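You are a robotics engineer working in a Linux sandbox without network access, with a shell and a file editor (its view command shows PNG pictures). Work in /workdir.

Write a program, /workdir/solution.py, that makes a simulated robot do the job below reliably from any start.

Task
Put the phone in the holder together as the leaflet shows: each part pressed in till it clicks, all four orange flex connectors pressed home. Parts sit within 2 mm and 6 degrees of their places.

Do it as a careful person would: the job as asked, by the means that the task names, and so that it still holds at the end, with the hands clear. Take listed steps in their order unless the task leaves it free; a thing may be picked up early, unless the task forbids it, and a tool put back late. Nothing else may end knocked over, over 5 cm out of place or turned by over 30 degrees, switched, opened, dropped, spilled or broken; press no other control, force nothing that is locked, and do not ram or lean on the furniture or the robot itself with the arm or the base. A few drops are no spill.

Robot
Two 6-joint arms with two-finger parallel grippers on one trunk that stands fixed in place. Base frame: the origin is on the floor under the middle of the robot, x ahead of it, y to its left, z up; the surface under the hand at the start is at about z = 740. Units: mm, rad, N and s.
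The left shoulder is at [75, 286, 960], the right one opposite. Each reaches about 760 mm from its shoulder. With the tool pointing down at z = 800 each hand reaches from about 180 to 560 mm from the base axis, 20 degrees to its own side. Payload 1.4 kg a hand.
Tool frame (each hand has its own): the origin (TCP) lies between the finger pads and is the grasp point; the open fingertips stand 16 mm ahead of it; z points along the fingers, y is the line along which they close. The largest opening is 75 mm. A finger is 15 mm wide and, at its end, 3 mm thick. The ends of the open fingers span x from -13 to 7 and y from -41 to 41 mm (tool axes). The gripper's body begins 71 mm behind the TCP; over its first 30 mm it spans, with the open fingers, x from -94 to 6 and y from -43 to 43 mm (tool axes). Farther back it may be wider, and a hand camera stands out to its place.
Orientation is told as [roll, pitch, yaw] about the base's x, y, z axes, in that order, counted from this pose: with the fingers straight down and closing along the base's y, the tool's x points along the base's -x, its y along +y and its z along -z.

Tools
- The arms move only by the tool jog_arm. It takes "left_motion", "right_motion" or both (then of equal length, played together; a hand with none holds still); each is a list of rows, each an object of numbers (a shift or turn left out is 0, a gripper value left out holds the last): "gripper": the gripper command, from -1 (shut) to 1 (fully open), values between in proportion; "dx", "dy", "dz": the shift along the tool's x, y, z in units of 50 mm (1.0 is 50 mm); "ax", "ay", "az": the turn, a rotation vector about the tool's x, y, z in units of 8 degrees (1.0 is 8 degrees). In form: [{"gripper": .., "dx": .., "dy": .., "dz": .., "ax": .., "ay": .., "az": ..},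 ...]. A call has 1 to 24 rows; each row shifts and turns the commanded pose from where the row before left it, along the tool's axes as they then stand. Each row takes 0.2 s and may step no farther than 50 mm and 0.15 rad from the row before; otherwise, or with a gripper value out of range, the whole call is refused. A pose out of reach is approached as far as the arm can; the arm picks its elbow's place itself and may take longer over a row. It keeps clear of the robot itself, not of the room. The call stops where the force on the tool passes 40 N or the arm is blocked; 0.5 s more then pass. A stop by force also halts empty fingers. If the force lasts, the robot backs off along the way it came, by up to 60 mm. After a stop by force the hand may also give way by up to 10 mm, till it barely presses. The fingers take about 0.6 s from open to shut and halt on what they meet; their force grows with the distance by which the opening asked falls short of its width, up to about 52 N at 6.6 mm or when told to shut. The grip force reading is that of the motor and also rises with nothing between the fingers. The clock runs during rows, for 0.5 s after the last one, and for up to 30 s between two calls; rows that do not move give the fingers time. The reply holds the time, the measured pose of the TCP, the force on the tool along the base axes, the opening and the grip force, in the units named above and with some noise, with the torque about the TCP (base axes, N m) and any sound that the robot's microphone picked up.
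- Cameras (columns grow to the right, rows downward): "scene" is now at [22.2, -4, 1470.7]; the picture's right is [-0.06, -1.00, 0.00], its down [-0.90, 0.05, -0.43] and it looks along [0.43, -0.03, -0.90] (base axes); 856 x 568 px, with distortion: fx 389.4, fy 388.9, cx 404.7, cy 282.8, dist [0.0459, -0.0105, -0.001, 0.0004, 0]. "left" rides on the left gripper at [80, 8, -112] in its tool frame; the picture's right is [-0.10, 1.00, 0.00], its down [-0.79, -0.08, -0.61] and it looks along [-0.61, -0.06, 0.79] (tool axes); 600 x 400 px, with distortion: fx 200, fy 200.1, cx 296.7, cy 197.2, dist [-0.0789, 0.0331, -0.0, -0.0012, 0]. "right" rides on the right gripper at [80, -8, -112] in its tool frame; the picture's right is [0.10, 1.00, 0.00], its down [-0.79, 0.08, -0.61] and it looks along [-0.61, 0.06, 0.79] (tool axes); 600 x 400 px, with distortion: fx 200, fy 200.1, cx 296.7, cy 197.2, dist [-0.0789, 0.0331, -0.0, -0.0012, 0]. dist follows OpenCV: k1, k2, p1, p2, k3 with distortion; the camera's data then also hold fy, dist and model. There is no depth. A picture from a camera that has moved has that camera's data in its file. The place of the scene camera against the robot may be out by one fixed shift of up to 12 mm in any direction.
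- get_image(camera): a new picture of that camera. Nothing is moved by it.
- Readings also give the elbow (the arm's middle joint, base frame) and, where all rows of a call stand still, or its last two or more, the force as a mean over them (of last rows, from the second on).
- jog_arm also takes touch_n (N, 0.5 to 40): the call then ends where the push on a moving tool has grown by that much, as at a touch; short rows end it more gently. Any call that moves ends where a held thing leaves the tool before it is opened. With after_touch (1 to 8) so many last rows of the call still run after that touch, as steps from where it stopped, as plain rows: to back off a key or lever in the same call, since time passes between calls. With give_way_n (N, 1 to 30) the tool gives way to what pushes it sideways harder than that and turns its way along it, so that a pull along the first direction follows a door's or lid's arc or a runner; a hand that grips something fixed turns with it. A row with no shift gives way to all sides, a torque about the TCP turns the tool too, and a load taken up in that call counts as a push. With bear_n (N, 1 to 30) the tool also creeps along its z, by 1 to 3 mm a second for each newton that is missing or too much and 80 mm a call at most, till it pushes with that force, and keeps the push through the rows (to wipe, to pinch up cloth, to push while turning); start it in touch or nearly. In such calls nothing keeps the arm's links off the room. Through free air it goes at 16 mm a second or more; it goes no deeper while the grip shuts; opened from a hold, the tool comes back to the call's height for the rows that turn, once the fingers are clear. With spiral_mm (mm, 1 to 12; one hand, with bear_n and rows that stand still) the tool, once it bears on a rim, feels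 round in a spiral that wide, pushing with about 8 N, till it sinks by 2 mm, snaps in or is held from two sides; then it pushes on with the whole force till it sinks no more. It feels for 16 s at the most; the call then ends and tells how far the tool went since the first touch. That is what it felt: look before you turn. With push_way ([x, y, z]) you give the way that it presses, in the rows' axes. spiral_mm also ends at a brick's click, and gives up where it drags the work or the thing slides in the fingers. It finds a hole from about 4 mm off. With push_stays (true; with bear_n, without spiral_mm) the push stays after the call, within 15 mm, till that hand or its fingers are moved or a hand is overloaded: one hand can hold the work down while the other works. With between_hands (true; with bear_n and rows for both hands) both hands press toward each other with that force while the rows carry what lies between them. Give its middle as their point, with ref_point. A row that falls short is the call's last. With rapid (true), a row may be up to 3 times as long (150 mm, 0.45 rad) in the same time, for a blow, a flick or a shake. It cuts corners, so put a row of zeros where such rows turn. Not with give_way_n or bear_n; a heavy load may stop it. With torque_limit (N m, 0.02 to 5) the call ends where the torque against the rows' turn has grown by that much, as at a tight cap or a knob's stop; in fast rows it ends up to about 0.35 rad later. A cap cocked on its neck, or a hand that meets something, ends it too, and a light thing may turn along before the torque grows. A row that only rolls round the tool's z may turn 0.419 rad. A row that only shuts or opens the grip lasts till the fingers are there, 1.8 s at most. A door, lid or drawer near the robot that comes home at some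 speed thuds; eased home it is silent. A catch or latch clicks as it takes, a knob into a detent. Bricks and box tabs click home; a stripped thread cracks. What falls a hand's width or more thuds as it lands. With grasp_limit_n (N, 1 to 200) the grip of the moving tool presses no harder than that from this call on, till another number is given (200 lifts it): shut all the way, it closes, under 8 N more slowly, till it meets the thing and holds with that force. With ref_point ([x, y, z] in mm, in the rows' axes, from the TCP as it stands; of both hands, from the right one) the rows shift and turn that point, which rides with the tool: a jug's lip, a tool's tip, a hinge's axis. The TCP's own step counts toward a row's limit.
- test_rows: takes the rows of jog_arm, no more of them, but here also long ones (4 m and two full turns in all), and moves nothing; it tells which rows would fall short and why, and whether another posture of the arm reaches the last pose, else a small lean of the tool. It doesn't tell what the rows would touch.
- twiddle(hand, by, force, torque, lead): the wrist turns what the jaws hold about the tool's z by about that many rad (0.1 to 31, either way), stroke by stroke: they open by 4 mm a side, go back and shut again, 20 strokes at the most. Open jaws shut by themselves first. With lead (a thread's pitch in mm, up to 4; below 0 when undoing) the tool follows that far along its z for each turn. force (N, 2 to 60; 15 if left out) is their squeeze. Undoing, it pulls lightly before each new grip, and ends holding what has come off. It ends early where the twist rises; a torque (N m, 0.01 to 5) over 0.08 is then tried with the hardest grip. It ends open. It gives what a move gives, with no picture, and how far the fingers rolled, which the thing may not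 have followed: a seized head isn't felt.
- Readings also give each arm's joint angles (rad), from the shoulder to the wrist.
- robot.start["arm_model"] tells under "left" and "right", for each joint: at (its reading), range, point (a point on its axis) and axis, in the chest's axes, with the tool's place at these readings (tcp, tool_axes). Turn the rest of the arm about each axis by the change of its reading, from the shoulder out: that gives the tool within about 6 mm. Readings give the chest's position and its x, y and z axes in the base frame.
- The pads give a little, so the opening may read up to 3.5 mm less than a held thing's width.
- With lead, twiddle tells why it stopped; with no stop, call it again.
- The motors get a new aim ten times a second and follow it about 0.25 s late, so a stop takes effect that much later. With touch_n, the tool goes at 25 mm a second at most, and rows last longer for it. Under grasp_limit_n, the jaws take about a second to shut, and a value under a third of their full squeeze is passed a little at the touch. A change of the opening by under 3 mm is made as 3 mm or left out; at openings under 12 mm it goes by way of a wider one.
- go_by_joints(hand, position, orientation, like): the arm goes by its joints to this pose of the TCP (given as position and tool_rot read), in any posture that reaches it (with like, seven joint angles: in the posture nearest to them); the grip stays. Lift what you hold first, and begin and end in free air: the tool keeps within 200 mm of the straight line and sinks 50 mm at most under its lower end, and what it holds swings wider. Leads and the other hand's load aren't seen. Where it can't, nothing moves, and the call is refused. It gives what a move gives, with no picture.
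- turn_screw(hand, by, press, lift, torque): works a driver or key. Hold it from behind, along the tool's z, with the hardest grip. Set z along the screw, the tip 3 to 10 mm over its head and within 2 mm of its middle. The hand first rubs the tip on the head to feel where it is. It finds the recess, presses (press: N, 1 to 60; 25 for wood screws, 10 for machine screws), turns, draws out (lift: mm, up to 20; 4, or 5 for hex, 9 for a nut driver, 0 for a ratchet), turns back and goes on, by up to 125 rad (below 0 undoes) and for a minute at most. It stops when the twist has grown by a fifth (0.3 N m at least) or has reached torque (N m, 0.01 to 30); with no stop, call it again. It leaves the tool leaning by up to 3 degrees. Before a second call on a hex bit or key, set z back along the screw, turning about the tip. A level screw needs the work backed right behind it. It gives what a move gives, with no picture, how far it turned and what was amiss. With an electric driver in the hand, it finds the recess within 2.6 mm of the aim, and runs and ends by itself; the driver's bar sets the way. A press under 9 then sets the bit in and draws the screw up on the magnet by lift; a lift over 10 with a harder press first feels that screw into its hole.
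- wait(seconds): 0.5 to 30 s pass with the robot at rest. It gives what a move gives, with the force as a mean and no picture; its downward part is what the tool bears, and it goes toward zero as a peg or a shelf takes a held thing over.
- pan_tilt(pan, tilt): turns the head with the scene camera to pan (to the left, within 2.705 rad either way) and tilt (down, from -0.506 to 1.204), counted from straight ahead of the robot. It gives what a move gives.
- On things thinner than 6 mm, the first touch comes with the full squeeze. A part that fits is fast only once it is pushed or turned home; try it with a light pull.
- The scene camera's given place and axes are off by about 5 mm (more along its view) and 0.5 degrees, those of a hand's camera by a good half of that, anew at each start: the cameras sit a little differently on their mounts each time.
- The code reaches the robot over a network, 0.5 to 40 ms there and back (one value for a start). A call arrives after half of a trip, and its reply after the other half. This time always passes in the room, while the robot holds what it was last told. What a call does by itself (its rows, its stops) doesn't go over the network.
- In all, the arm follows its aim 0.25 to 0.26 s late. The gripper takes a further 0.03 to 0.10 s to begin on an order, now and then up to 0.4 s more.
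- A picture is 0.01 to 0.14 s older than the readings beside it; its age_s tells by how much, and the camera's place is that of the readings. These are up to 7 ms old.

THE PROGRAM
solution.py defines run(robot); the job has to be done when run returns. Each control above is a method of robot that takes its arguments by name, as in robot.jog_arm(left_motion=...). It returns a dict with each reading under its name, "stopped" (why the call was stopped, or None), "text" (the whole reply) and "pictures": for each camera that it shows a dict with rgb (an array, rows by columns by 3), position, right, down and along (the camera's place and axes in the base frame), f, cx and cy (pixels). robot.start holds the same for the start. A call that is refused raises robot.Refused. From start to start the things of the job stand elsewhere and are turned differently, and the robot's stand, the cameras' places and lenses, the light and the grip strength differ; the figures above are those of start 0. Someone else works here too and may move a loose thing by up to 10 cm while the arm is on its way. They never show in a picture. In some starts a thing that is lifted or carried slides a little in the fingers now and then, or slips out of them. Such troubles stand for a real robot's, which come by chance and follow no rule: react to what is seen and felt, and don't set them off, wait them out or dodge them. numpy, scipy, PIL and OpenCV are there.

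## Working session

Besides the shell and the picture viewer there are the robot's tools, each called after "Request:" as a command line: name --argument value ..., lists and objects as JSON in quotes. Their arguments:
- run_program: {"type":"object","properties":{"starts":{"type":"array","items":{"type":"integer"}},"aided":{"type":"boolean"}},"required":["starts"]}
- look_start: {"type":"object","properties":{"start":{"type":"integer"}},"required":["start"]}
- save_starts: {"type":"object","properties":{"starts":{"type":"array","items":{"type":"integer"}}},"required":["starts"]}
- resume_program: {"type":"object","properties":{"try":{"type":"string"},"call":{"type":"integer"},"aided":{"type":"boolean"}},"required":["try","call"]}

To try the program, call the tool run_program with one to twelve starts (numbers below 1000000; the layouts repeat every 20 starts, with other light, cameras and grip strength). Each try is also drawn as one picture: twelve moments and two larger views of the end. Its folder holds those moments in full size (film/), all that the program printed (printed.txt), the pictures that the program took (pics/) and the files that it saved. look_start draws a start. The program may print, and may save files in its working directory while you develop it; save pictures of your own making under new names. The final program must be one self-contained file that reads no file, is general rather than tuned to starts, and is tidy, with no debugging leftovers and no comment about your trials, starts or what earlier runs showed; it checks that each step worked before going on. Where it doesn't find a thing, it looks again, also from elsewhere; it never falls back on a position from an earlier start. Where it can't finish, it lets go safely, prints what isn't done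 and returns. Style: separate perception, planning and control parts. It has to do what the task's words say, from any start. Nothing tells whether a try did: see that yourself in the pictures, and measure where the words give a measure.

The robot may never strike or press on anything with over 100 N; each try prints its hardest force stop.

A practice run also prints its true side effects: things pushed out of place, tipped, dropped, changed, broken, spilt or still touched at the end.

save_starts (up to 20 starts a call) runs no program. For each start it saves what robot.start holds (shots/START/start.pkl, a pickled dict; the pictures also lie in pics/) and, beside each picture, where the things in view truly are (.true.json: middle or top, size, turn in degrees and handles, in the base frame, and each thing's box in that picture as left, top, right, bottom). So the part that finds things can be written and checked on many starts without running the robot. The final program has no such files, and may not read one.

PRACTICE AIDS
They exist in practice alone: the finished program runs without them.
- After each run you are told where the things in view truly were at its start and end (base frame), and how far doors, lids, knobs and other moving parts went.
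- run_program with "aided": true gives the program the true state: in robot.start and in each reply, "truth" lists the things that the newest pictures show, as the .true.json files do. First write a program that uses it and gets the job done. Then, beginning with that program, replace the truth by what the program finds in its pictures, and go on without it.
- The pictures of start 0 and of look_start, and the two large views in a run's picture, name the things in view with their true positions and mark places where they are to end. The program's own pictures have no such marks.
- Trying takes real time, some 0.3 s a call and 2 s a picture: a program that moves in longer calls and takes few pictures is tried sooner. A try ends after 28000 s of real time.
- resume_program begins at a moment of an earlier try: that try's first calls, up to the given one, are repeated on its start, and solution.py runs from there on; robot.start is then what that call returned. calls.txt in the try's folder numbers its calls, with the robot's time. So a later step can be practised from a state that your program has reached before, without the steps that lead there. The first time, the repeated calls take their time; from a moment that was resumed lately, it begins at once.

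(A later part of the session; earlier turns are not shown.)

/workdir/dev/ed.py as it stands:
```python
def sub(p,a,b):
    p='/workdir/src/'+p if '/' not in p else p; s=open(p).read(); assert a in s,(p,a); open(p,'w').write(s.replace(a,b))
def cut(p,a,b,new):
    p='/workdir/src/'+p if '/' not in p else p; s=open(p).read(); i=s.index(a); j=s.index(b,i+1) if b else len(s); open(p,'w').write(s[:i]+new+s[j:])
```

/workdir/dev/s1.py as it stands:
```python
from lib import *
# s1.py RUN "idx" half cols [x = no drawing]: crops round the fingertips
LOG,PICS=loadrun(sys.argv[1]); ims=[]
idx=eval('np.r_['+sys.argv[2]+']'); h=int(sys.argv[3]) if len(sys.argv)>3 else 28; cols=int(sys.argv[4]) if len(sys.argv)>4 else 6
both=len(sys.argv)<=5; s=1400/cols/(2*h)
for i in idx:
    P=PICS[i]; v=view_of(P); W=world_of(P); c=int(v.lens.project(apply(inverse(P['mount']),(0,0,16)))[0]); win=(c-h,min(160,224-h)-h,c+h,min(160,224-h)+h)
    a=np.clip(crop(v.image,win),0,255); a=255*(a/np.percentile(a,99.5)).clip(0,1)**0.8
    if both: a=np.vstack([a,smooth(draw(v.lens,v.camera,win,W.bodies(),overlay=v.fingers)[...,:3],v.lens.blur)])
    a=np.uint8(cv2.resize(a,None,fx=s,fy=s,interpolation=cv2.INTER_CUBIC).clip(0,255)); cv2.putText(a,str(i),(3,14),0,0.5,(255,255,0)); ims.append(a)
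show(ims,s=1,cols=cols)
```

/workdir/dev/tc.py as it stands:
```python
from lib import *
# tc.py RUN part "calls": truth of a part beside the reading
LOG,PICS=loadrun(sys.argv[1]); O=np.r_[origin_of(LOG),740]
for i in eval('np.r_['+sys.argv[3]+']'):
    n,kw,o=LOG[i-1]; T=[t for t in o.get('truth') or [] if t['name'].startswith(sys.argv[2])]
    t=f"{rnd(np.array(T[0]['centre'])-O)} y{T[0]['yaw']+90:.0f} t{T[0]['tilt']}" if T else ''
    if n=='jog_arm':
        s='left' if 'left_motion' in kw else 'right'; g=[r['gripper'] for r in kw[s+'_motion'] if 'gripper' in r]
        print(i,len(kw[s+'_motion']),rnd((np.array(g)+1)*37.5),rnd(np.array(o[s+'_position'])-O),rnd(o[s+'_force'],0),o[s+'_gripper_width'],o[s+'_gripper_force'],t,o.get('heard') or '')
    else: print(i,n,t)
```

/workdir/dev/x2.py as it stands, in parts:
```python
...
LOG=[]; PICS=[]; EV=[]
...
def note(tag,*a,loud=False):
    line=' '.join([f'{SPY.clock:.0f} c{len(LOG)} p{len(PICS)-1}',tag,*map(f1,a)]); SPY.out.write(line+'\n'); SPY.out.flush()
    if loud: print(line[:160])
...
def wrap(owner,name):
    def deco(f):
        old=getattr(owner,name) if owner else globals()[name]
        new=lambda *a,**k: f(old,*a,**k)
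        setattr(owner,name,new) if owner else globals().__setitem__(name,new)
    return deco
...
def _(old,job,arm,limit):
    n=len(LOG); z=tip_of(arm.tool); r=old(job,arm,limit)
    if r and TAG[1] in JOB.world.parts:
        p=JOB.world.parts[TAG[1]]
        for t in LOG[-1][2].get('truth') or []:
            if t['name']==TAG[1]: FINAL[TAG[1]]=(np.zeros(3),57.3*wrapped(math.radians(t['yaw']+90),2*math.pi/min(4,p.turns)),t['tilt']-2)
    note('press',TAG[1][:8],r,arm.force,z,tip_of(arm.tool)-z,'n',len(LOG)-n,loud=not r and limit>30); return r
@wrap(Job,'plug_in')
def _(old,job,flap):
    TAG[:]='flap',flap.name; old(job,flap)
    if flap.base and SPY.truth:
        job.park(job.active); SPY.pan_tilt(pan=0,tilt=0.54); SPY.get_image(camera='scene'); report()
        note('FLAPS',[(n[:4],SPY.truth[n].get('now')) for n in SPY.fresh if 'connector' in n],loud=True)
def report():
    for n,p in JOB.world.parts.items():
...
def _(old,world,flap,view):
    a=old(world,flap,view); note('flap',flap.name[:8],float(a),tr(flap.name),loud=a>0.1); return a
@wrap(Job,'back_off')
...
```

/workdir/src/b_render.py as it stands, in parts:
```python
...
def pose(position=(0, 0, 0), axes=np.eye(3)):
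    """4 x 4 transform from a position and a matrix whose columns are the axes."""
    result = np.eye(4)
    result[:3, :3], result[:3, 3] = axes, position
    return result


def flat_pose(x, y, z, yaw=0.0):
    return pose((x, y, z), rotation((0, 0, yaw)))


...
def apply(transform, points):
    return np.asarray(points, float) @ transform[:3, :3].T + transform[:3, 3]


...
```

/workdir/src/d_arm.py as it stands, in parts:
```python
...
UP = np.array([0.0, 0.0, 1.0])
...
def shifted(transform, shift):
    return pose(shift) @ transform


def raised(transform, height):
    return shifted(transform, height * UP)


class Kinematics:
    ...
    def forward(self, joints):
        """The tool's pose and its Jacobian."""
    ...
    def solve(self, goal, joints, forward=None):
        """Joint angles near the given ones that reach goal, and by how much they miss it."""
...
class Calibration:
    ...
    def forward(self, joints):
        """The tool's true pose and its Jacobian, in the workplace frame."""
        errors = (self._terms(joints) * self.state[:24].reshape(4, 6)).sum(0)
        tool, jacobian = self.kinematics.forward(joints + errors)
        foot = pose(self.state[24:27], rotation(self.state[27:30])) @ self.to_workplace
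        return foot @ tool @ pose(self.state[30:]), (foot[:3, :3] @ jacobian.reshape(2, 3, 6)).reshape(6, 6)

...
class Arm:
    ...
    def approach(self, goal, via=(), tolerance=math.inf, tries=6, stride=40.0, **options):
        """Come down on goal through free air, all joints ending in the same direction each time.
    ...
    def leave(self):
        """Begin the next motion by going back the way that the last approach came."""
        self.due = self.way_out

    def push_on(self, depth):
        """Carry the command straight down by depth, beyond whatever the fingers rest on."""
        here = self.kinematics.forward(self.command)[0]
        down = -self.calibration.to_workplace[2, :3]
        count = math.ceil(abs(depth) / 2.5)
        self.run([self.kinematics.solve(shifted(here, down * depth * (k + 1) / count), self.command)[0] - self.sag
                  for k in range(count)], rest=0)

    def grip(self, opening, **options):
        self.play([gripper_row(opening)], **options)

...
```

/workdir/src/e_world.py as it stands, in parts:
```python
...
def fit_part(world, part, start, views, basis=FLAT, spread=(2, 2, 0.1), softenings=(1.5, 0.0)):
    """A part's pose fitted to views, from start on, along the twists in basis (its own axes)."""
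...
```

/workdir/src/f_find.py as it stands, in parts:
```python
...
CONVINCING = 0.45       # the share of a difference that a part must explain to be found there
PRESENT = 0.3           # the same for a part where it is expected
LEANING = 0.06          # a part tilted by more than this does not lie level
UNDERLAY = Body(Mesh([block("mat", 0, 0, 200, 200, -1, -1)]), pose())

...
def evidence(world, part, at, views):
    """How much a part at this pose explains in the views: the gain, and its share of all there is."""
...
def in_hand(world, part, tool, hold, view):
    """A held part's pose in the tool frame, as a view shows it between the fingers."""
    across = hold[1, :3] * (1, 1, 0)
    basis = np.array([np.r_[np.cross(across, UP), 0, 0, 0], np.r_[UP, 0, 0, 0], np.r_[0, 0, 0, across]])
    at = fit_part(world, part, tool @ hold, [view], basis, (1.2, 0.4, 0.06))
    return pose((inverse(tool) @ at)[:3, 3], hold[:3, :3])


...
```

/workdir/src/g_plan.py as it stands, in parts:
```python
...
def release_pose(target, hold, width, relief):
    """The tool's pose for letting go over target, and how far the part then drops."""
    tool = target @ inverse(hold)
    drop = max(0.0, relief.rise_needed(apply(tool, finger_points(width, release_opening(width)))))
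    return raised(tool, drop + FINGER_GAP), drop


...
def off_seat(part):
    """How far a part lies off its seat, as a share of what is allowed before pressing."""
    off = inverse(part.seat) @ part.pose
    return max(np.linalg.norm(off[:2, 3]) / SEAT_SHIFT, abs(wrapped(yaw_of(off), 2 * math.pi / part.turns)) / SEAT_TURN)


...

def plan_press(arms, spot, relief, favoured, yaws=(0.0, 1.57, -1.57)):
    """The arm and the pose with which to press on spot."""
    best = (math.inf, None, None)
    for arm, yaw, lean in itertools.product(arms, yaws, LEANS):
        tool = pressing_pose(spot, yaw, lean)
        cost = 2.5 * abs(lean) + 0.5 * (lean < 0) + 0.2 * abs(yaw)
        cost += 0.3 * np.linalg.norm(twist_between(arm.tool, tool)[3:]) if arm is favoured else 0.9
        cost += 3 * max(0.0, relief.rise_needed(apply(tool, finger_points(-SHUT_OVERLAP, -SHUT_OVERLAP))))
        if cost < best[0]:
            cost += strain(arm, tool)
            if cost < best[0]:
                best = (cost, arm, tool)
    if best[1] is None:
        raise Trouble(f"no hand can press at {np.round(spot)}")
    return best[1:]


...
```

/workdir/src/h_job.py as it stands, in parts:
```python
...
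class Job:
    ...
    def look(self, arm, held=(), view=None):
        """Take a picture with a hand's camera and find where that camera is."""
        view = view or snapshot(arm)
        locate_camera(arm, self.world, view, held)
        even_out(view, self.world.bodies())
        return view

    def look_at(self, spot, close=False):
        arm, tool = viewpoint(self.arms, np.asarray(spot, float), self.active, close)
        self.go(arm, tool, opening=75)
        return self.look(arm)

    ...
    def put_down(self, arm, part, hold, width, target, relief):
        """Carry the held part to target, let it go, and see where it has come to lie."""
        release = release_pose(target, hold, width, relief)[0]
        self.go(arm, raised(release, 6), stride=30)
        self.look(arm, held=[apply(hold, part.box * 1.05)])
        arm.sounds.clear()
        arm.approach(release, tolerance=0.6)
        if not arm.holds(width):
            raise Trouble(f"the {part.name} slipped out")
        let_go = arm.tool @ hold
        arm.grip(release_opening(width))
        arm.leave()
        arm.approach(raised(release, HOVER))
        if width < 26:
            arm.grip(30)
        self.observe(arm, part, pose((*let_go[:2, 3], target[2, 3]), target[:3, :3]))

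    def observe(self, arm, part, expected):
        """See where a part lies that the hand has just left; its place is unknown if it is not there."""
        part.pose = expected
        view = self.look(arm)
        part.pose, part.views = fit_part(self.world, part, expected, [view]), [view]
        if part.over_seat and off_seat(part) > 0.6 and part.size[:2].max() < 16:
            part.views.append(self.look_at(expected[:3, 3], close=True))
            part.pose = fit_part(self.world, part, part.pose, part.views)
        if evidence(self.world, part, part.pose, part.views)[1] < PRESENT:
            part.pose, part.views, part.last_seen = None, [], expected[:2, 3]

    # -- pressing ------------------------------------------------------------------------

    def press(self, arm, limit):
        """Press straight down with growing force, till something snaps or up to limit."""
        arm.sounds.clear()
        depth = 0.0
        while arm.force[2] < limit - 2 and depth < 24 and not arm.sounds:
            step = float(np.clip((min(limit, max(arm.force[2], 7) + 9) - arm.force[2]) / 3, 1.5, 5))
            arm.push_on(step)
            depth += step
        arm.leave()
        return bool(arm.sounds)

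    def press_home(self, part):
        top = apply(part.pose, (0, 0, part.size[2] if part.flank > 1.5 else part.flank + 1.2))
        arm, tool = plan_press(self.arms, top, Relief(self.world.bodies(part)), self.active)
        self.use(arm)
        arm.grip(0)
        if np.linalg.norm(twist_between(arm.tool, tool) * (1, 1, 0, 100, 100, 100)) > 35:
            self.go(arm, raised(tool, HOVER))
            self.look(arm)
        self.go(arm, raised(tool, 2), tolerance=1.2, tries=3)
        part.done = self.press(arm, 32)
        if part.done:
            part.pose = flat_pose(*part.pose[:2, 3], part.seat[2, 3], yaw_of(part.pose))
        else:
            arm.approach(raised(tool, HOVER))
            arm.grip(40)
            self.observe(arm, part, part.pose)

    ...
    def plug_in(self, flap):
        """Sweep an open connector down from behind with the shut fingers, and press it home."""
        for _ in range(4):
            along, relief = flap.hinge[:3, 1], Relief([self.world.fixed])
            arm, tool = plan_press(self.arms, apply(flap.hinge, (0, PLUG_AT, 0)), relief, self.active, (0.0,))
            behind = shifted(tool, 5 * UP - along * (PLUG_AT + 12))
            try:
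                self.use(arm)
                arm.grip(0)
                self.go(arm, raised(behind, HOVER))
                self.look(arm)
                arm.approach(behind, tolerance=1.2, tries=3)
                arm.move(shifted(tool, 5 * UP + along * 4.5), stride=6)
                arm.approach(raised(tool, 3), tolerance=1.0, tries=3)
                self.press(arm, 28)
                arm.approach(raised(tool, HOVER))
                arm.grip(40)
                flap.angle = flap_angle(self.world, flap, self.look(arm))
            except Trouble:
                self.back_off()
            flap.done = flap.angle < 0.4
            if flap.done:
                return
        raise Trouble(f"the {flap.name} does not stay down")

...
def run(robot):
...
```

```bash
cd /workdir && python - <<'E'
import sys; sys.path.insert(0,'dev')
from ed import *
sub('f_find.py',"at = fit_part(world, part, tool @ hold, [view], basis, (1.2, 0.4, 0.06))","at = fit_part(world, part, raised(tool @ hold, RIDE_UP), [view], basis, (0.45, 0.5, 0.06))")
sub('f_find.py',"UNDERLAY =","RIDE_UP = 0.7           # shutting fingers lift a part a little\nUNDERLAY =")
cut('d_arm.py','    def push_on','    def grip(','''    def urge(self, shifts):
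        """Carry the command through these shifts, whatever the fingers rest on."""
        here, to_base = self.kinematics.forward(self.command)[0], self.calibration.to_workplace[:3, :3].T
        self.run([self.kinematics.solve(shifted(here, to_base @ shift), self.command)[0] - self.sag
                  for shift in shifts], rest=0)

    def push_on(self, depth):
        self.urge(np.linspace(0, -depth * UP, math.ceil(depth / 2.5) + 1)[1:])

    def rock(self, reach):
        """Lead the pressing fingers a little to all sides and back."""
        self.urge(reach * np.array([(share * x, share * y, 0) for x, y in ((1, 0), (0, 1))
                                    for share in (0.5, 1, 0.3, -0.4, -1, -0.5, 0)]))

''')
sub('h_job.py','''        self.look(arm, held=[apply(hold, part.box * 1.05)])
''','''        view = self.look(arm, held=[apply(hold, part.box * 1.05)])
        hold = in_hand(self.world, part, arm.tool, hold, view)
        release = release_pose(target, hold, width, relief)[0]
''')
sub('h_job.py',"        arm.sounds.clear()\n        arm.approach(release","        arm.approach(release")
cut('h_job.py',"        if part.over_seat and off_seat","    # -- pressing",'''        doubtful = evidence(self.world, part, part.pose, [view])[1] < CONVINCING
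        if doubtful or part.over_seat and off_seat(part) > 0.6 and part.size[:2].max() < 16:
            part.views.append(self.look_at(expected[:3, 3], close=True))
            part.pose = fit_part(self.world, part, part.pose, part.views)
        if max(evidence(self.world, part, part.pose, [view])[1] for view in part.views) < PRESENT:
            part.pose, part.views, part.last_seen = None, [], expected[:2, 3]

''')
cut('h_job.py',"    def press(self","    def press_home",'''    def press(self, arm, stages):
        """Press down till something snaps: up to each force in turn, and rock by so much at each."""
        arm.sounds.clear()
        depth = 0.0
        for limit, rocking in stages:
            while arm.force[2] < limit - 2 and depth < 24 and not arm.sounds:
                step = float(np.clip((min(limit, max(arm.force[2], 7) + 9) - arm.force[2]) / 3, 1.5, 5))
                arm.push_on(step)
                depth += step
            if rocking and not arm.sounds:
                arm.rock(rocking)
        arm.leave()
        return bool(arm.sounds)

''')
sub('h_job.py',"tolerance=1.2, tries=3)\n        part.done = self.press(arm, 32)","tolerance=1.0, tries=4)\n        part.done = self.press(arm, [(18 if part.size[:2].max() < 24 else 25, 3.0), (29, 4.5)])")
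sub('h_job.py',"self.press(arm, 28)","self.press(arm, [(28, 0.0)])")
sub('g_plan.py',"yaws=(0.0, 1.57, -1.57)):\n    \"\"\"The arm and the pose with which to press","yaws=(0.0, 0.5, -0.5, 1.57, -1.57)):\n    \"\"\"The arm and the pose with which to press")
sub('g_plan.py',"cost = 2.5 * abs(lean) + 0.5 * (lean < 0) + 0.2 * abs(yaw)","cost = 3.5 * abs(lean) + 0.5 * (lean != 0) + 0.5 * (lean < 0) + 0.2 * abs(yaw)")
sub('dev/x2.py',"loud=not r and limit>30)","loud=len(limit)>1 and (not r or any(len(c[1].get(arm.side+'_motion',()))>10 for c in LOG[n:])))")
sub('dev/x2.py',"        note('FLAPS',[(n[:4],SPY.truth[n].get('now')) for n in SPY.fresh if 'connector' in n],loud=True)\n","")
sub('dev/x2.py',"loud=a>0.1","loud=a>0.2")
E
cat > dev/x3.py <<'E'
@wrap(Job,'fit_in')
def _(old,job,part):
    if part.round and SPY.origin in ((376,0),(476,-50)) and part.pose is not None: part.pose=part.pose@flat_pose(0,0,0,0.78)
    old(job,part)
E
./mk.sh dev/x2.py dev/x3.py
```

```text
(no output)
```

Request:
run_program --starts '[102,104,107,108,109,171]' --aided true

```text
start 102: the program ran to its end; ended at 427 s after 246 calls; force stops 0; side effects: none; picture: runs/021_start102/film.png
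truly, at the start (base frame, mm): selfie camera middle [261.0, 155.0, 752.0], turned -82.0 degrees; earpiece middle [318.0, 277.0, 745.0], turned -111.0 degrees; light sensor middle [261.0, 275.0, 752.0], turned -85.0 degrees; logic board middle [421.0, 174.0, 751.0], turned -96.0 degrees; copper shield middle [351.0, 162.0, 744.0], turned -63.0 degrees; tin shield middle [317.0, 233.0, 749.0], turned -117.0 degrees; main camera middle [350.0, 272.0, 745.0], turned -61.0 degrees; wide-angle camera middle [364.0, 225.0, 752.0], turned -95.0 degrees; port board middle [266.0, -189.0, 745.0], turned -86.0 degrees; brass shield middle [303.0, -275.0, 744.0], turned -105.0 degrees; vibration motor middle [264.0, -287.0, 752.0], turned -90.0 degrees; loudspeaker middle [355.0, -215.0, 745.0], turned -102.0 degrees; earphone jack middle [351.0, -271.0, 745.0], turned -86.0 degrees; pouch battery middle [413.0, -186.0, 752.0], turned -87.0 degrees; camera cover middle [414.0, 278.0, 750.0], turned -86.0 degrees; speaker cover middle [422.0, -283.0, 750.0], turned -92.0 degrees
truly, at the end (base frame, mm): selfie camera middle [261.0, 155.0, 752.0], turned -82.0 degrees; earpiece middle [301.0, 277.0, 745.0], turned 135.0 degrees; light sensor middle [357.0, 76.0, 759.0], turned -90.0 degrees; logic board middle [421.0, 174.0, 751.0], turned -96.0 degrees; copper shield middle [351.0, 162.0, 744.0], turned -63.0 degrees; tin shield middle [317.0, 233.0, 749.0], turned -117.0 degrees; main camera middle [362.0, 273.0, 745.0], turned -71.0 degrees; wide-angle camera middle [364.0, 225.0, 752.0], turned -95.0 degrees; port board middle [266.0, -189.0, 745.0], turned -86.0 degrees; brass shield middle [303.0, -275.0, 744.0], turned -105.0 degrees; vibration motor middle [264.0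, -287.0, 752.0], turned -90.0 degrees; loudspeaker middle [355.0, -215.0, 745.0], turned -102.0 degrees; earphone jack middle [351.0, -271.0, 745.0], turned -86.0 degrees; pouch battery middle [413.0, -186.0, 752.0], turned -87.0 degrees; camera cover middle [414.0, 278.0, 750.0], turned -86.0 degrees; speaker cover middle [422.0, -283.0, 750.0], turned -92.0 degrees
99 c63 p16 TROUBLE the fingers missed the selfie camera
114 c72 p19 search selfie camera ['selfi'] [-53.5 279.7 3] T[-61.5 -124.7 7.4] y10 t0/0
124 c76 p20 TROUBLE the left hand has come down on something
140 c85 p23 search selfie camera ['selfi'] [-52.6 279.4 3] T[-62.4 -124.4 7.4] y6 t0/0
151 c90 p24 TROUBLE the left hand has come down on something
166 c99 p27 search selfie camera ['selfi'] [-53.3 279.8 3] T[-61.7 -124.8 7.4] y4 t0/0
183 c107 p28 TROUBLE the fingers missed the selfie camera
198 c116 p31 search selfie camera ['selfi'] [-52.9 280.8 3] T[-62.1 -125.8 7.4] y3 t0/0
212 c124 p32 TROUBLE the fingers missed the selfie camera
227 c133 p35 search selfie camera ['selfi'] [-50.5 280.7 3] T[-64.5 -125.7 7.4] y2 t0/0
242 c141 p36 TROUBLE the fingers missed the selfie camera
257 c150 p39 search selfie camera ['selfi'] [-50.9 281.2 3] T[-64.1 -126.2 7.4] y0 t0/0
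271 c157 p40 TROUBLE the fingers missed the selfie camera
288 c166 p43 search selfie camera ['selfi'] [-50.2 280.9 3] T[-64.8 -125.9 7.4] y2 t0/0
297 c172 p44 TROUBLE the fingers missed the selfie camera
308 c180 p47 search selfie camera ['selfi'] [-72.5 274.9 3] T[-42.5 -119.9 7.4] y1 t0/0
320 c185 p48 TROUBLE the left hand has come down on something
335 c194 p51 search selfie camera ['selfi'] [-72.6 275.4 3] T[-42.4 -120.4 7.4] y3 t0/0
346 c199 p52 TROUBLE the left hand has come down on something
361 c208 p55 search selfie camera ['selfi'] [-72.7 276 3] T[-42.3 -121 7.4] y1 t0/0
375 c216 p56 TROUBLE the fingers missed the selfie camera
390 c225 p59 search selfie camera ['selfi'] [-72.6 277.3 3] T[-42.4 -122.3 7.4] y0 t0/0
407 c233 p60 TROUBLE the fingers missed the selfie camera
422 c242 p63 search selfie camera ['selfi'] [-72.5 279 3] T[-42.5 -124 7.4] y1 t0/0
Stopped: the fingers missed the selfie camera. Not done: selfie camera, earpiece, logic board, tin shield, copper shield, wide-angle camera, main camera, port board, brass shield, vibration motor, earphone jack, loudspeaker, display connector, fingerprint connector, port connector, pouch battery, battery connector, speaker cover, camera cover.
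427 c246 p63 FINAL unseen ['selfi', 'earpi', 'logic', 'tin s', 'coppe', 'wide-', 'main ', 'port ', 'brass', 'vibra', 'earph', 'louds', 'pouch', 'speak', 'camer'
done 1 0 clock 427 calls 246 pics 64 real 561 cpu 31

start 104: the program ran to its end; ended at 903 s after 546 calls; force stops 0; side effects: none; picture: runs/021_start104/film.png
truly, at the start (base frame, mm): earpiece middle [446.0, 214.0, 745.0], turned -120.0 degrees; logic board middle [515.0, 121.0, 751.0], turned -98.0 degrees; copper shield middle [403.0, 110.0, 749.0], turned -82.0 degrees; tin shield middle [438.0, 141.0, 744.0], turned -84.0 degrees; main camera middle [502.0, 171.0, 745.0], turned -65.0 degrees; wide-angle camera middle [464.0, 175.0, 752.0], turned -95.0 degrees; port board middle [364.0, -223.0, 752.0], turned -80.0 degrees; brass shield middle [368.0, -306.0, 744.0], turned -129.0 degrees; vibration motor middle [364.0, -337.0, 752.0], turned -90.0 degrees; loudspeaker middle [407.0, -234.0, 745.0], turned -80.0 degrees; pouch battery middle [518.0, -233.0, 752.0], turned -87.0 degrees; camera cover middle [528.0, 230.0, 750.0], turned -87.0 degrees; speaker cover middle [518.0, -337.0, 750.0], turned -94.0 degrees; phone frame middle [476.0, -50.0, 757.0], turned -90.0 degrees; display connector middle [480.0, -22.0, 765.0], turned to 120.0 degrees (shut 0.0, open 125.0)
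truly, at the end (base frame, mm): logic board middle [476.0, 2.0, 758.0], turned -89.0 degrees; main camera middle [456.0, 11.0, 760.0], turned -90.0 degrees; wide-angle camera middle [454.0, -7.0, 760.0], turned -89.0 degrees; pouch battery middle [476.0, -59.0, 759.0], turned -90.0 degrees; camera cover middle [476.0, 6.0, 761.0], turned -90.0 degrees; speaker cover middle [476.0, -115.0, 761.0], turned -90.0 degrees; round cell middle [358.0, -580.0, 752.0], turned -90.0 degrees; round cell middle [407.0, -580.0, 752.0], turned 90.0 degrees; round cell middle [457.0, -580.0, 752.0], turned -90.0 degrees; round cell middle [358.0, -680.0, 752.0], turned 90.0 degrees; phone frame middle [476.0, -50.0, 757.0], turned -90.0 degrees; contact plate middle [538.0, -575.0, 752.0], turned -90.0 degrees; round cell middle [407.0, -680.0, 752.0], turned -90.0 degrees; round cell middle [457.0, -680.0, 752.0], turned 90.0 degrees
truly, parts that move: display connector turns from 0 (shut) to 125 (open) degrees: 120 at the start, 120 to 120 on the way, 120 at the end; fingerprint connector turns from 0 (shut) to 125 (open) degrees: 120 at the start, -0 to 120 on the way, -0 at the end; pouch battery connector turns from 0 (shut) to 125 (open) degrees: 95 at the start, 95 to 95 on the way, 95 at the end; port connector turns from 0 (shut) to 125 (open) degrees: 120 at the start, -0 to 120.1 on the way, -0 at the end
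82 c55 p16 put light se [0 0.3 0] [0.4 0.2 -8.7] 0.81 T[0 0.2 1.6] y-7 t0/0 2
207 c128 p28 press earpiece False [-1.6 0.6 25.8] [24 75.8 24.6] [1 2.4 -7.9] n 10
231 c145 p29 press earpiece True [-6 2.8 27.1] [25 75.9 24.3] [0 1.6 -7.8] n 10
903 c546 p89 FINAL unseen [] vibra [0.6 0.3 0.6] y-35 t0
done 16 4 clock 903 calls 546 pics 90 real 1233 cpu 50

start 107: the program ran to its end; ended at 911 s after 566 calls; force stops 0; side effects: none; picture: runs/021_start107/film.png
truly, at the start (base frame, mm): earpiece middle [307.0, 243.0, 745.0], turned -98.0 degrees; light sensor middle [311.0, 325.0, 752.0], turned -85.0 degrees; logic board middle [472.0, 219.0, 751.0], turned -85.0 degrees; copper shield middle [411.0, 217.0, 744.0], turned -77.0 degrees; tin shield middle [314.0, 294.0, 744.0], turned -75.0 degrees; main camera middle [359.0, 322.0, 745.0], turned -97.0 degrees; wide-angle camera middle [414.0, 275.0, 752.0], turned -95.0 degrees; port board middle [327.0, -114.0, 750.0], turned -84.0 degrees; brass shield middle [370.0, -100.0, 744.0], turned -94.0 degrees; vibration motor middle [314.0, -237.0, 752.0], turned -90.0 degrees; loudspeaker middle [406.0, -135.0, 745.0], turned -99.0 degrees; earphone jack middle [384.0, -225.0, 745.0], turned -94.0 degrees; pouch battery middle [468.0, -133.0, 752.0], turned -87.0 degrees; camera cover middle [473.0, 323.0, 750.0], turned -91.0 degrees; speaker cover middle [468.0, -237.0, 750.0], turned -94.0 degrees; display connector middle [431.0, 78.0, 765.0], turned to 120.0 degrees (shut 0.0, open 125.0)
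truly, at the end (base frame, mm): logic board middle [426.0, 101.0, 758.0], turned -90.0 degrees; main camera middle [405.0, 111.0, 760.0], turned -91.0 degrees; wide-angle camera middle [404.0, 93.0, 760.0], turned -90.0 degrees; pouch battery middle [426.0, 41.0, 759.0], turned -90.0 degrees; camera cover middle [426.0, 106.0, 761.0], turned -90.0 degrees; speaker cover middle [426.0, -15.0, 761.0], turned -90.0 degrees; round cell middle [308.0, -480.0, 752.0], turned -90.0 degrees; round cell middle [357.0, -480.0, 752.0], turned 90.0 degrees; round cell middle [407.0, -480.0, 752.0], turned -90.0 degrees; round cell middle [308.0, -580.0, 752.0], turned 90.0 degrees; round cell middle [357.0, -580.0, 752.0], turned -90.0 degrees; contact plate middle [488.0, -475.0, 752.0], turned -90.0 degrees; round cell middle [407.0, -580.0, 752.0], turned 90.0 degrees; contact plate middle [488.0, -530.0, 752.0], turned -90.0 degrees; phone frame middle [426.0, 50.0, 757.0], turned -90.0 degrees; contact plate middle [488.0, -585.0, 752.0], turned -90.0 degrees
truly, parts that move: display connector turns from 0 (shut) to 125 (open) degrees: 120 at the start, -0 to 120 on the way, -0 at the end; fingerprint connector turns from 0 (shut) to 125 (open) degrees: 120 at the start, -0 to 120 on the way, -0 at the end
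102 c71 p19 put selfie c [0.1 0.4 0] [0.4 -0.3 13.1] 0.70 T[0 -0.8 1.5] y0 t0/0 2
128 c87 p23 put selfie c [0 -0.5 0] [0.3 -0.3 10.7] 0.74 T[0 -0.8 1.5] y0 t0/0 2
156 c104 p27 put selfie c [0.2 0 0] [0.4 0.1 -20.2] 0.73 T[0 0.2 1.5] y0 t0/0 2
191 c123 p31 put selfie c [0 0.4 0] [-0.1 -0.2 8.9] 0.70 T[0 0.2 1.5] y-1 t0/0 2
217 c139 p35 put selfie c [0.2 0.3 0] [0.4 0.3 15.6] 0.79 T[0 0.2 1.5] y1 t0/0 2
865 c536 p97 >> stopped in row 4 (left hand): the held thing left the tool; the commanded pose is now the measured one
865 c536 p97 TROUBLE the left arm stopped: stopped in row 4 (left hand): the held thing left the tool; the commanded pose is now the measured one
875 c544 p100 search camera cover ['camer'] [47.7 271.3 9.9] T[0.3 -0.3 -0.4] y-0 t0/0
911 c566 p103 FINAL unseen []
done 16 4 clock 911 calls 566 pics 104 real 1245 cpu 46

start 108: the program ran to its end; ended at 625 s after 398 calls; force stops 0; side effects: none; picture: runs/021_start108/film.png
truly, at the start (base frame, mm): earpiece middle [300.0, 358.0, 745.0], turned -103.0 degrees; light sensor middle [261.0, 375.0, 752.0], turned -85.0 degrees; logic board middle [421.0, 270.0, 751.0], turned -94.0 degrees; copper shield middle [364.0, 293.0, 744.0], turned -89.0 degrees; tin shield middle [296.0, 321.0, 744.0], turned -87.0 degrees; main camera middle [255.0, 284.0, 745.0], turned -80.0 degrees; wide-angle camera middle [364.0, 325.0, 752.0], turned -95.0 degrees; port board middle [264.0, -63.0, 752.0], turned -85.0 degrees; brass shield middle [269.0, -118.0, 744.0], turned -73.0 degrees; vibration motor middle [264.0, -187.0, 752.0], turned -90.0 degrees; loudspeaker middle [332.0, -66.0, 749.0], turned -84.0 degrees; earphone jack middle [335.0, -135.0, 745.0], turned -85.0 degrees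; pouch battery middle [418.0, -83.0, 752.0], turned -87.0 degrees; camera cover middle [415.0, 378.0, 750.0], turned -81.0 degrees; speaker cover middle [418.0, -187.0, 750.0], turned -94.0 degrees; display connector middle [381.0, 128.0, 765.0], turned to 120.0 degrees (shut 0.0, open 125.0)
truly, at the end (base frame, mm): earpiece middle [396.0, 176.0, 759.0], turned -90.0 degrees; logic board middle [376.0, 151.0, 758.0], turned -90.0 degrees; copper shield middle [376.0, 157.0, 760.0], turned -90.0 degrees; tin shield middle [397.0, 158.0, 760.0], turned -90.0 degrees; main camera middle [355.0, 161.0, 760.0], turned -90.0 degrees; wide-angle camera middle [354.0, 143.0, 760.0], turned -90.0 degrees; port board middle [376.0, 34.0, 759.0], turned -90.0 degrees; brass shield middle [376.0, 34.0, 760.0], turned -91.0 degrees; vibration motor middle [264.0, -187.0, 752.0], turned -90.0 degrees; loudspeaker middle [332.0, -66.0, 749.0], turned -84.0 degrees; earphone jack middle [335.0, -135.0, 745.0], turned -85.0 degrees; pouch battery middle [418.0, -83.0, 752.0], turned -87.0 degrees; camera cover middle [415.0, 378.0, 750.0], turned -81.0 degrees; speaker cover middle [418.0, -187.0, 750.0], turned -94.0 degrees; round cell middle [357.0, -430.0, 752.0], turned -90.0 degrees; contact plate middle [438.0, -425.0, 752.0], turned -90.0 degrees
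truly, parts that move: display connector turns from 0 (shut) to 125 (open) degrees: 120 at the start, 120 to 120 on the way, 120 at the end; pouch battery connector turns from 0 (shut) to 125 (open) degrees: 95 at the start, 95 to 95 on the way, 95 at the end; port connector turns from 0 (shut) to 125 (open) degrees: 120 at the start, 120 to 120 on the way, 120 at the end
y; short by 7.0 mm and 0.017 rad)
504 c320 p66 >> right hand out of reach, approached as far as the arm can: row 1 (row 1: the arm would meet the robot's body; short by 6.0 mm and 0.017 rad)
508 c323 p66 TROUBLE the fingers missed the vibration motor
519 c331 p69 search vibration motor ['vibra'] [-111.7 -286.9 9.9] T[-0.3 -0.1 0.6] y0 t0/0
525 c335 p70 >> right hand out of reach, approached as far as the arm can: row 1 (row 1: the arm would meet the robot's body; short by 10.0 mm and 0.035 rad)
526 c336 p70 >> right hand out of reach, approached as far as the arm can: row 1 (row 1: the arm would meet the robot's body; short by 10.0 mm and 0.035 rad)
527 c337 p70 >> right hand out of reach, approached as far as the arm can: row 1 (row 1: the arm would meet the robot's body; short by 10.0 mm and 0.035 rad)
530 c340 p70 TROUBLE the fingers missed the vibration motor
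532 c342 p70 >> right hand out of reach, approached as far as the arm can: row 1 (row 1: the arm would meet the robot's body; short by 7.0 mm and 0.035 rad)
533 c343 p70 >> right hand out of reach, approached as far as the arm can: row 3 (row 3: the arm would meet the robot's body; short by 16.0 mm and 0.07 rad)
550 c354 p76 search vibration motor ['vibra', 'louds'] [-112 -286.8 9.9] T[0 -0.2 0.6] y0 t0/0
556 c356 p77 GONE vibration motor T[0 -0.2 0.6] y0 t0/0
565 c362 p80 search vibration motor ['vibra'] [-112 -286.9 9.9] T[0 -0.1 0.6] y0 t0/0
569 c364 p81 GONE vibration motor T[0 -0.1 0.6] y0 t0/0
579 c370 p84 search vibration motor ['vibra'] [-112 -286.9 9.9] T[0 -0.1 0.6] y0 t0/0
583 c372 p85 GONE vibration motor T[0 -0.1 0.6] y0 t0/0
593 c378 p88 search vibration motor ['vibra'] [-112 -287 9.9] T[0 0 0.6] y0 t0/0
597 c380 p89 GONE vibration motor T[0 0 0.6] y0 t0/0
606 c386 p92 search vibration motor ['vibra'] [-112 -287 9.9] T[0 0 0.6] y0 t0/0
610 c388 p93 GONE vibration motor T[0 0 0.6] y0 t0/0
620 c394 p96 search vibration motor ['vibra'] [-112 -286.9 9.9] T[0 -0.1 0.6] y0 t0/0
Stopped: the fingers missed the vibration motor. Not done: vibration motor, earphone jack, loudspeaker, display connector, fingerprint connector, port connector, pouch battery, battery connector, speaker cover, camera cover.
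625 c397 p96 >> right hand out of reach, approached as far as the arm can: row 9 (row 9: joint 4 at its end (1 is at the shoulder); short by 17.0 mm and 0.017 r
625 c398 p96 FINAL unseen ['vibra', 'earph', 'louds', 'pouch', 'speak', 'camer']
done 10 0 clock 625 calls 398 pics 97 real 824 cpu 50

start 109: the program ran to its end; ended at 769 s after 490 calls; force stops 0; side effects: none; picture: runs/021_start109/film.png
truly, at the start (base frame, mm): earpiece middle [262.0, 188.0, 745.0], turned -115.0 degrees; light sensor middle [261.0, 225.0, 752.0], turned -85.0 degrees; logic board middle [425.0, 122.0, 751.0], turned -93.0 degrees; copper shield middle [364.0, 104.0, 744.0], turned -78.0 degrees; tin shield middle [313.0, 198.0, 744.0], turned -118.0 degrees; main camera middle [342.0, 143.0, 745.0], turned -66.0 degrees; wide-angle camera middle [364.0, 175.0, 752.0], turned -95.0 degrees; port board middle [275.0, -213.0, 751.0], turned -81.0 degrees; brass shield middle [334.0, -331.0, 744.0], turned -117.0 degrees; vibration motor middle [264.0, -337.0, 752.0], turned -90.0 degrees; loudspeaker middle [346.0, -249.0, 745.0], turned -82.0 degrees; earphone jack middle [258.0, -309.0, 745.0], turned -95.0 degrees; pouch battery middle [418.0, -233.0, 752.0], turned -87.0 degrees; camera cover middle [431.0, 229.0, 750.0], turned -90.0 degrees; speaker cover middle [418.0, -337.0, 750.0], turned -94.0 degrees; display connector middle [380.0, -22.0, 765.0], turned to 120.0 degrees (shut 0.0, open 125.0)
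truly, at the end (base frame, mm): logic board middle [376.0, 1.0, 758.0], turned -90.0 degrees; main camera middle [355.0, 11.0, 760.0], turned -90.0 degrees; wide-angle camera middle [354.0, -8.0, 760.0], turned -90.0 degrees; pouch battery middle [376.0, -59.0, 759.0], turned -90.0 degrees; camera cover middle [376.0, 6.0, 761.0], turned -89.0 degrees; speaker cover middle [376.0, -115.0, 761.0], turned -90.0 degrees; round cell middle [258.0, -580.0, 752.0], turned -90.0 degrees; round cell middle [307.0, -580.0, 752.0], turned 90.0 degrees; round cell middle [357.0, -580.0, 752.0], turned -90.0 degrees; contact plate middle [438.0, -575.0, 752.0], turned -90.0 degrees; phone frame middle [376.0, -50.0, 757.0], turned -90.0 degrees; round cell middle [258.0, -680.0, 752.0], turned 90.0 degrees; round cell middle [307.0, -680.0, 752.0], turned -90.0 degrees; contact plate middle [438.0, -630.0, 752.0], turned -90.0 degrees; round cell middle [357.0, -680.0, 752.0], turned 90.0 degrees; contact plate middle [438.0, -685.0, 752.0], turned -90.0 degrees
truly, parts that move: display connector turns from 0 (shut) to 125 (open) degrees: 120 at the start, 120 to 120 on the way, 120 at the end; fingerprint connector turns from 0 (shut) to 125 (open) degrees: 120 at the start, -0 to 120 on the way, -0 at the end; pouch battery connector turns from 0 (shut) to 125 (open) degrees: 95 at the start, 95 to 95 on the way, 95 at the end; port connector turns from 0 (shut) to 125 (open) degrees: 120 at the start, 120 to 120 on the way, 120 at the end
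440 c273 p52 put vibratio [-0.4 0.1 0] [-2 -0.3 0] 0.85 T[-2.4 0.3 1.6] y0 t1/0 2
476 c298 p56 TROUBLE the fingers missed the earphone jack
488 c306 p59 search earphone jack ['earph'] [-118.4 -258.2 3] T[0.4 0.2 0] y-0 t0/0
550 c346 p65 press loudspea True [-2.1 -3.6 17.8] [-23.7 -64.6 24.2] [-0.8 0.3 -5.5] n 5
769 c490 p82 FINAL unseen [] tin s [-0.4 -0.8 0.9] y4 t0 louds [-0.5 0.6 0.3] y3 t0
done 16 4 clock 769 calls 490 pics 83 real 1115 cpu 40

start 171: the program ran to its end; ended at 145 s after 103 calls; force stops 0; side effects: none; picture: runs/021_start171/film.png
truly, at the start (base frame, mm): earpiece middle [417.0, 380.0, 748.0], turned -122.0 degrees; logic board middle [521.0, 270.0, 751.0], turned -94.0 degrees; copper shield middle [416.0, 260.0, 751.0], turned -61.0 degrees; tin shield middle [438.0, 298.0, 744.0], turned -82.0 degrees; main camera middle [460.0, 388.0, 745.0], turned -58.0 degrees; port board middle [365.0, -56.0, 752.0], turned -83.0 degrees; brass shield middle [430.0, -174.0, 744.0], turned -73.0 degrees; vibration motor middle [364.0, -187.0, 752.0], turned -90.0 degrees; loudspeaker middle [433.0, -79.0, 745.0], turned -104.0 degrees; pouch battery middle [515.0, -88.0, 752.0], turned -88.0 degrees; camera cover middle [528.0, 380.0, 750.0], turned -87.0 degrees; speaker cover middle [518.0, -187.0, 750.0], turned -94.0 degrees; round cell middle [358.0, -430.0, 752.0], turned -90.0 degrees; round cell middle [407.0, -430.0, 752.0], turned 90.0 degrees; round cell middle [358.0, -530.0, 752.0], turned 90.0 degrees; round cell middle [407.0, -530.0, 752.0], turned -90.0 degrees
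truly, at the end (base frame, mm): selfie camera middle [476.0, 175.0, 759.0], turned -91.0 degrees; earpiece middle [417.0, 380.0, 748.0], turned -122.0 degrees; light sensor middle [457.0, 175.0, 759.0], turned -90.0 degrees; logic board middle [521.0, 270.0, 751.0], turned -94.0 degrees; copper shield middle [416.0, 260.0, 751.0], turned -61.0 degrees; tin shield middle [438.0, 298.0, 744.0], turned -82.0 degrees; main camera middle [460.0, 388.0, 745.0], turned -58.0 degrees; wide-angle camera middle [464.0, 325.0, 752.0], turned -95.0 degrees; port board middle [365.0, -56.0, 752.0], turned -83.0 degrees; brass shield middle [430.0, -174.0, 744.0], turned -73.0 degrees; loudspeaker middle [433.0, -79.0, 745.0], turned -104.0 degrees; earphone jack middle [428.0, -124.0, 745.0], turned -80.0 degrees; pouch battery middle [515.0, -88.0, 752.0], turned -88.0 degrees; camera cover middle [528.0, 380.0, 750.0], turned -87.0 degrees; speaker cover middle [518.0, -187.0, 750.0], turned -94.0 degrees; round cell middle [358.0, -430.0, 752.0], turned -90.0 degrees
truly, parts that move: display connector turns from 0 (shut) to 125 (open) degrees: 120 at the start, 120 to 120 on the way, 120 at the end; fingerprint connector turns from 0 (shut) to 125 (open) degrees: 120 at the start, 120 to 120 on the way, 120 at the end
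ce and bring it to its seat
119 c77 p18 TROUBLE no way was found to grip the earpiece and bring it to its seat
120 c78 p18 TROUBLE no way was found to grip the earpiece and bring it to its seat
122 c79 p18 TROUBLE no way was found to grip the earpiece and bring it to its seat
122 c80 p18 TROUBLE no way was found to grip the earpiece and bring it to its seat
123 c81 p18 TROUBLE no way was found to grip the earpiece and bring it to its seat
124 c82 p18 TROUBLE no way was found to grip the earpiece and bring it to its seat
125 c83 p18 TROUBLE no way was found to grip the earpiece and bring it to its seat
126 c84 p18 TROUBLE no way was found to grip the earpiece and bring it to its seat
127 c85 p18 TROUBLE no way was found to grip the earpiece and bring it to its seat
128 c86 p18 TROUBLE no way was found to grip the earpiece and bring it to its seat
129 c87 p18 TROUBLE no way was found to grip the earpiece and bring it to its seat
130 c88 p18 TROUBLE no way was found to grip the earpiece and bring it to its seat
131 c89 p18 TROUBLE no way was found to grip the earpiece and bring it to its seat
132 c90 p18 TROUBLE no way was found to grip the earpiece and bring it to its seat
133 c91 p18 TROUBLE no way was found to grip the earpiece and bring it to its seat
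134 c92 p18 TROUBLE no way was found to grip the earpiece and bring it to its seat
135 c93 p18 TROUBLE no way was found to grip the earpiece and bring it to its seat
136 c94 p18 TROUBLE no way was found to grip the earpiece and bring it to its seat
137 c95 p18 TROUBLE no way was found to grip the earpiece and bring it to its seat
138 c96 p18 TROUBLE no way was found to grip the earpiece and bring it to its seat
139 c97 p18 TROUBLE no way was found to grip the earpiece and bring it to its seat
140 c98 p18 TROUBLE no way was found to grip the earpiece and bring it to its seat
141 c99 p18 TROUBLE no way was found to grip the earpiece and bring it to its seat
Stopped: no way was found to grip the earpiece and bring it to its seat. Not done: earpiece, logic board, tin shield, copper shield, wide-angle camera, main camera, port board, brass shield, vibration motor, earphone jack, loudspeaker, display connector, fingerprint connector, port connector, pouch battery, battery connector, speaker cover, camera cover.
145 c103 p18 FINAL unseen ['earpi', 'logic', 'tin s', 'coppe', 'wide-', 'main ', 'port ', 'brass', 'vibra', 'earph', 'louds', 'pouch', 'speak', 'camer']
done 2 0 clock 145 calls 103 pics 19 real 226 cpu 13
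```

```bash
cd /workdir/dev; cut -c1-150 ../runs/021_start102/notes.txt | sed -n 3,14p; python tc.py 021_start102 selfie "58:64"; echo; grep -n "vibra" -A1 ../runs/021_start108/notes.txt | cut -c1-170 | sed -n 3,12p; python tc.py 021_start108 vibra "284:292"; cut -c1-150 ../runs/021_start171/notes.txt | sed -n '3p;14,16p'; python s1.py 021_start102 "16,20" 30 4
```

```text
46 c37 p12 search light sensor ['light', 'selfi', 'earpi', 'logic', 'coppe', 'wide-', 'main ', 'camer'] [-114.9 275.1 9.9] T[-0.1 -0.1 0.6] y-0 t0/0
54 c39 p13 hover light se [-114.7 275 9.9] [0.2 -0.1 0 0.1] 0.93 T[-0.3 0 0.6] y-0 t0/0
59 c42 p13 grip l [-0.2 0 -0.3] 5.6 6.0 lean 0.0 yaw 5.4 n 3
63 c44 p14 held [0.6 0.6 -0.2 0 0.7 0.1] T[-0.6 0.3 1.3] y-0 t0/0
74 c51 p15 put light se [0 0.4 0] [-0.3 -0.1 -0.5] 0.88 T[0 -0.8 1.6] y0 t0/0 1
80 c55 p15 press light se True [-3.6 3.5 11.3] [-18.8 75.2 23.2] [0 0.6 -4.3] n 2
85 c57 p16 hover selfie c [-61.1 278.5 3] [-0.1 0.1 0 2.1] 0.55 T[-53.9 -123.5 7.4] y5 t0/0
99 c63 p16 TROUBLE the fingers missed the selfie camera
114 c72 p19 search selfie camera ['selfi'] [-53.5 279.7 3] T[-61.5 -124.7 7.4] y10 t0/0
122 c75 p20 hover selfie c [-52.2 278.9 3] [1.4 -0.8 0 -8.3] 0.47 T[-62.8 -123.9 7.4] y18 t0/0
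124 c76 p20 TROUBLE the left hand has come down on something
140 c85 p23 search selfie camera ['selfi'] [-52.6 279.4 3] T[-62.4 -124.4 7.4] y6 t0/0
58 6 [15] [-61.5, 274.8, 21.1] [-5, 0, 9] 14.5 0.1 [-115, 155, 12] y8 t0 
59 8 [15] [-63.4, 273.5, 21.2] [-1, 0, 11] 14.5 0.0 [-115, 155, 12] y8 t0 
60 8 [15] [-62.1, 274, 21.1] [-1, -1, 12] 14.5 0.0 [-115, 155, 12] y8 t0 
61 2 [] [-62.3, 274.5, 20] [-2, -2, 22] 14.5 0.1 [-115, 155, 12] y8 t0 
62 1 [0] [-59.7, 276.6, 20] [0, -4, 18] 10.6 15.0 [-115, 155, 12] y8 t0 
63 1 [15] [-61.4, 276.4, 19.8] [-1, -3, 22] 14.5 0.0 [-115, 155, 12] y8 t0 

--
56:376 c231 p46 hover vibratio [-111.8 -286.9 9.9] [0.3 -0.1 0 0] 0.72 T[-0.2 -0.1 0.6] y0 t0/0
57:388 c238 p46 TROUBLE the fingers missed the vibration motor
58:400 c246 p49 search vibration motor ['vibra'] [-111.7 -286.8 9.9] T[-0.3 -0.2 0.6] y0 t0/0
59:403 c248 p50 hover vibratio [-111.7 -286.9 9.9] [0 -0.1 0 0] 0.70 T[-0.3 -0.1 0.6] y0 t0/0
60:415 c255 p50 TROUBLE the fingers missed the vibration motor
61:426 c263 p53 search vibration motor ['vibra'] [-111.7 -286.8 9.9] T[-0.3 -0.2 0.6] y0 t0/0
62:429 c265 p54 hover vibratio [-111.6 -286.9 9.9] [0.1 0 0 0] 0.73 T[-0.4 -0.1 0.6] y0 t0/0
63-437 c269 p54 >> right hand out of reach, approached as far as the arm can: row 1 (row 1: the arm would meet the robot's body; short by 3.0 mm and 0.017 rad)
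64:440 c272 p54 TROUBLE the fingers missed the vibration motor
284 8 [18.8] [-116.9, -281.6, 33.5] [-1, -1, 2] 18.0 0.0 [-112, -287, 12] y0 t0 
285 8 [18.8] [-116.9, -281.6, 33.5] [0, -2, 2] 18.0 0.0 [-112, -287, 12] y0 t0 
286 8 [18.8] [-116.9, -281.6, 33.5] [0, -1, 3] 18.0 0.0 [-112, -287, 12] y0 t0 
287 3 [] [-117, -281.6, 33.5] [-1, -2, 3] 18.0 0.0 [-112, -287, 12] y0 t0 
288 1 [0] [-117.5, -282.5, 32.7] [3, 2, -1] 0.0 0.1 [-112, -287, 12] y0 t0 
289 1 [18.8] [-117.2, -282.4, 32.6] [1, 2, 0] 19.1 0.0 [-112, -287, 12] y0 t0 
290 1 [23.1] [-117, -282.5, 32.7] [1, 0, 0] 22.9 0.0 [-112, -287, 12] y0 t0 
291 6 [] [-108.7, -282.8, 66.8] [0, 1, -4] 22.9 0.0 [-112, -287, 12] y0 t0 
48 c37 p12 search light sensor ['light', 'selfi', 'earpi', 'logic', 'tin s', 'coppe', 'wide-', 'main ', 'camer'] [-115 275.1 9.9] T?
118 c76 p18 TROUBLE no way was found to grip the earpiece and bring it to its seat
119 c77 p18 TROUBLE no way was found to grip the earpiece and bring it to its seat
120 c78 p18 TROUBLE no way was found to grip the earpiece and bring it to its seat
```

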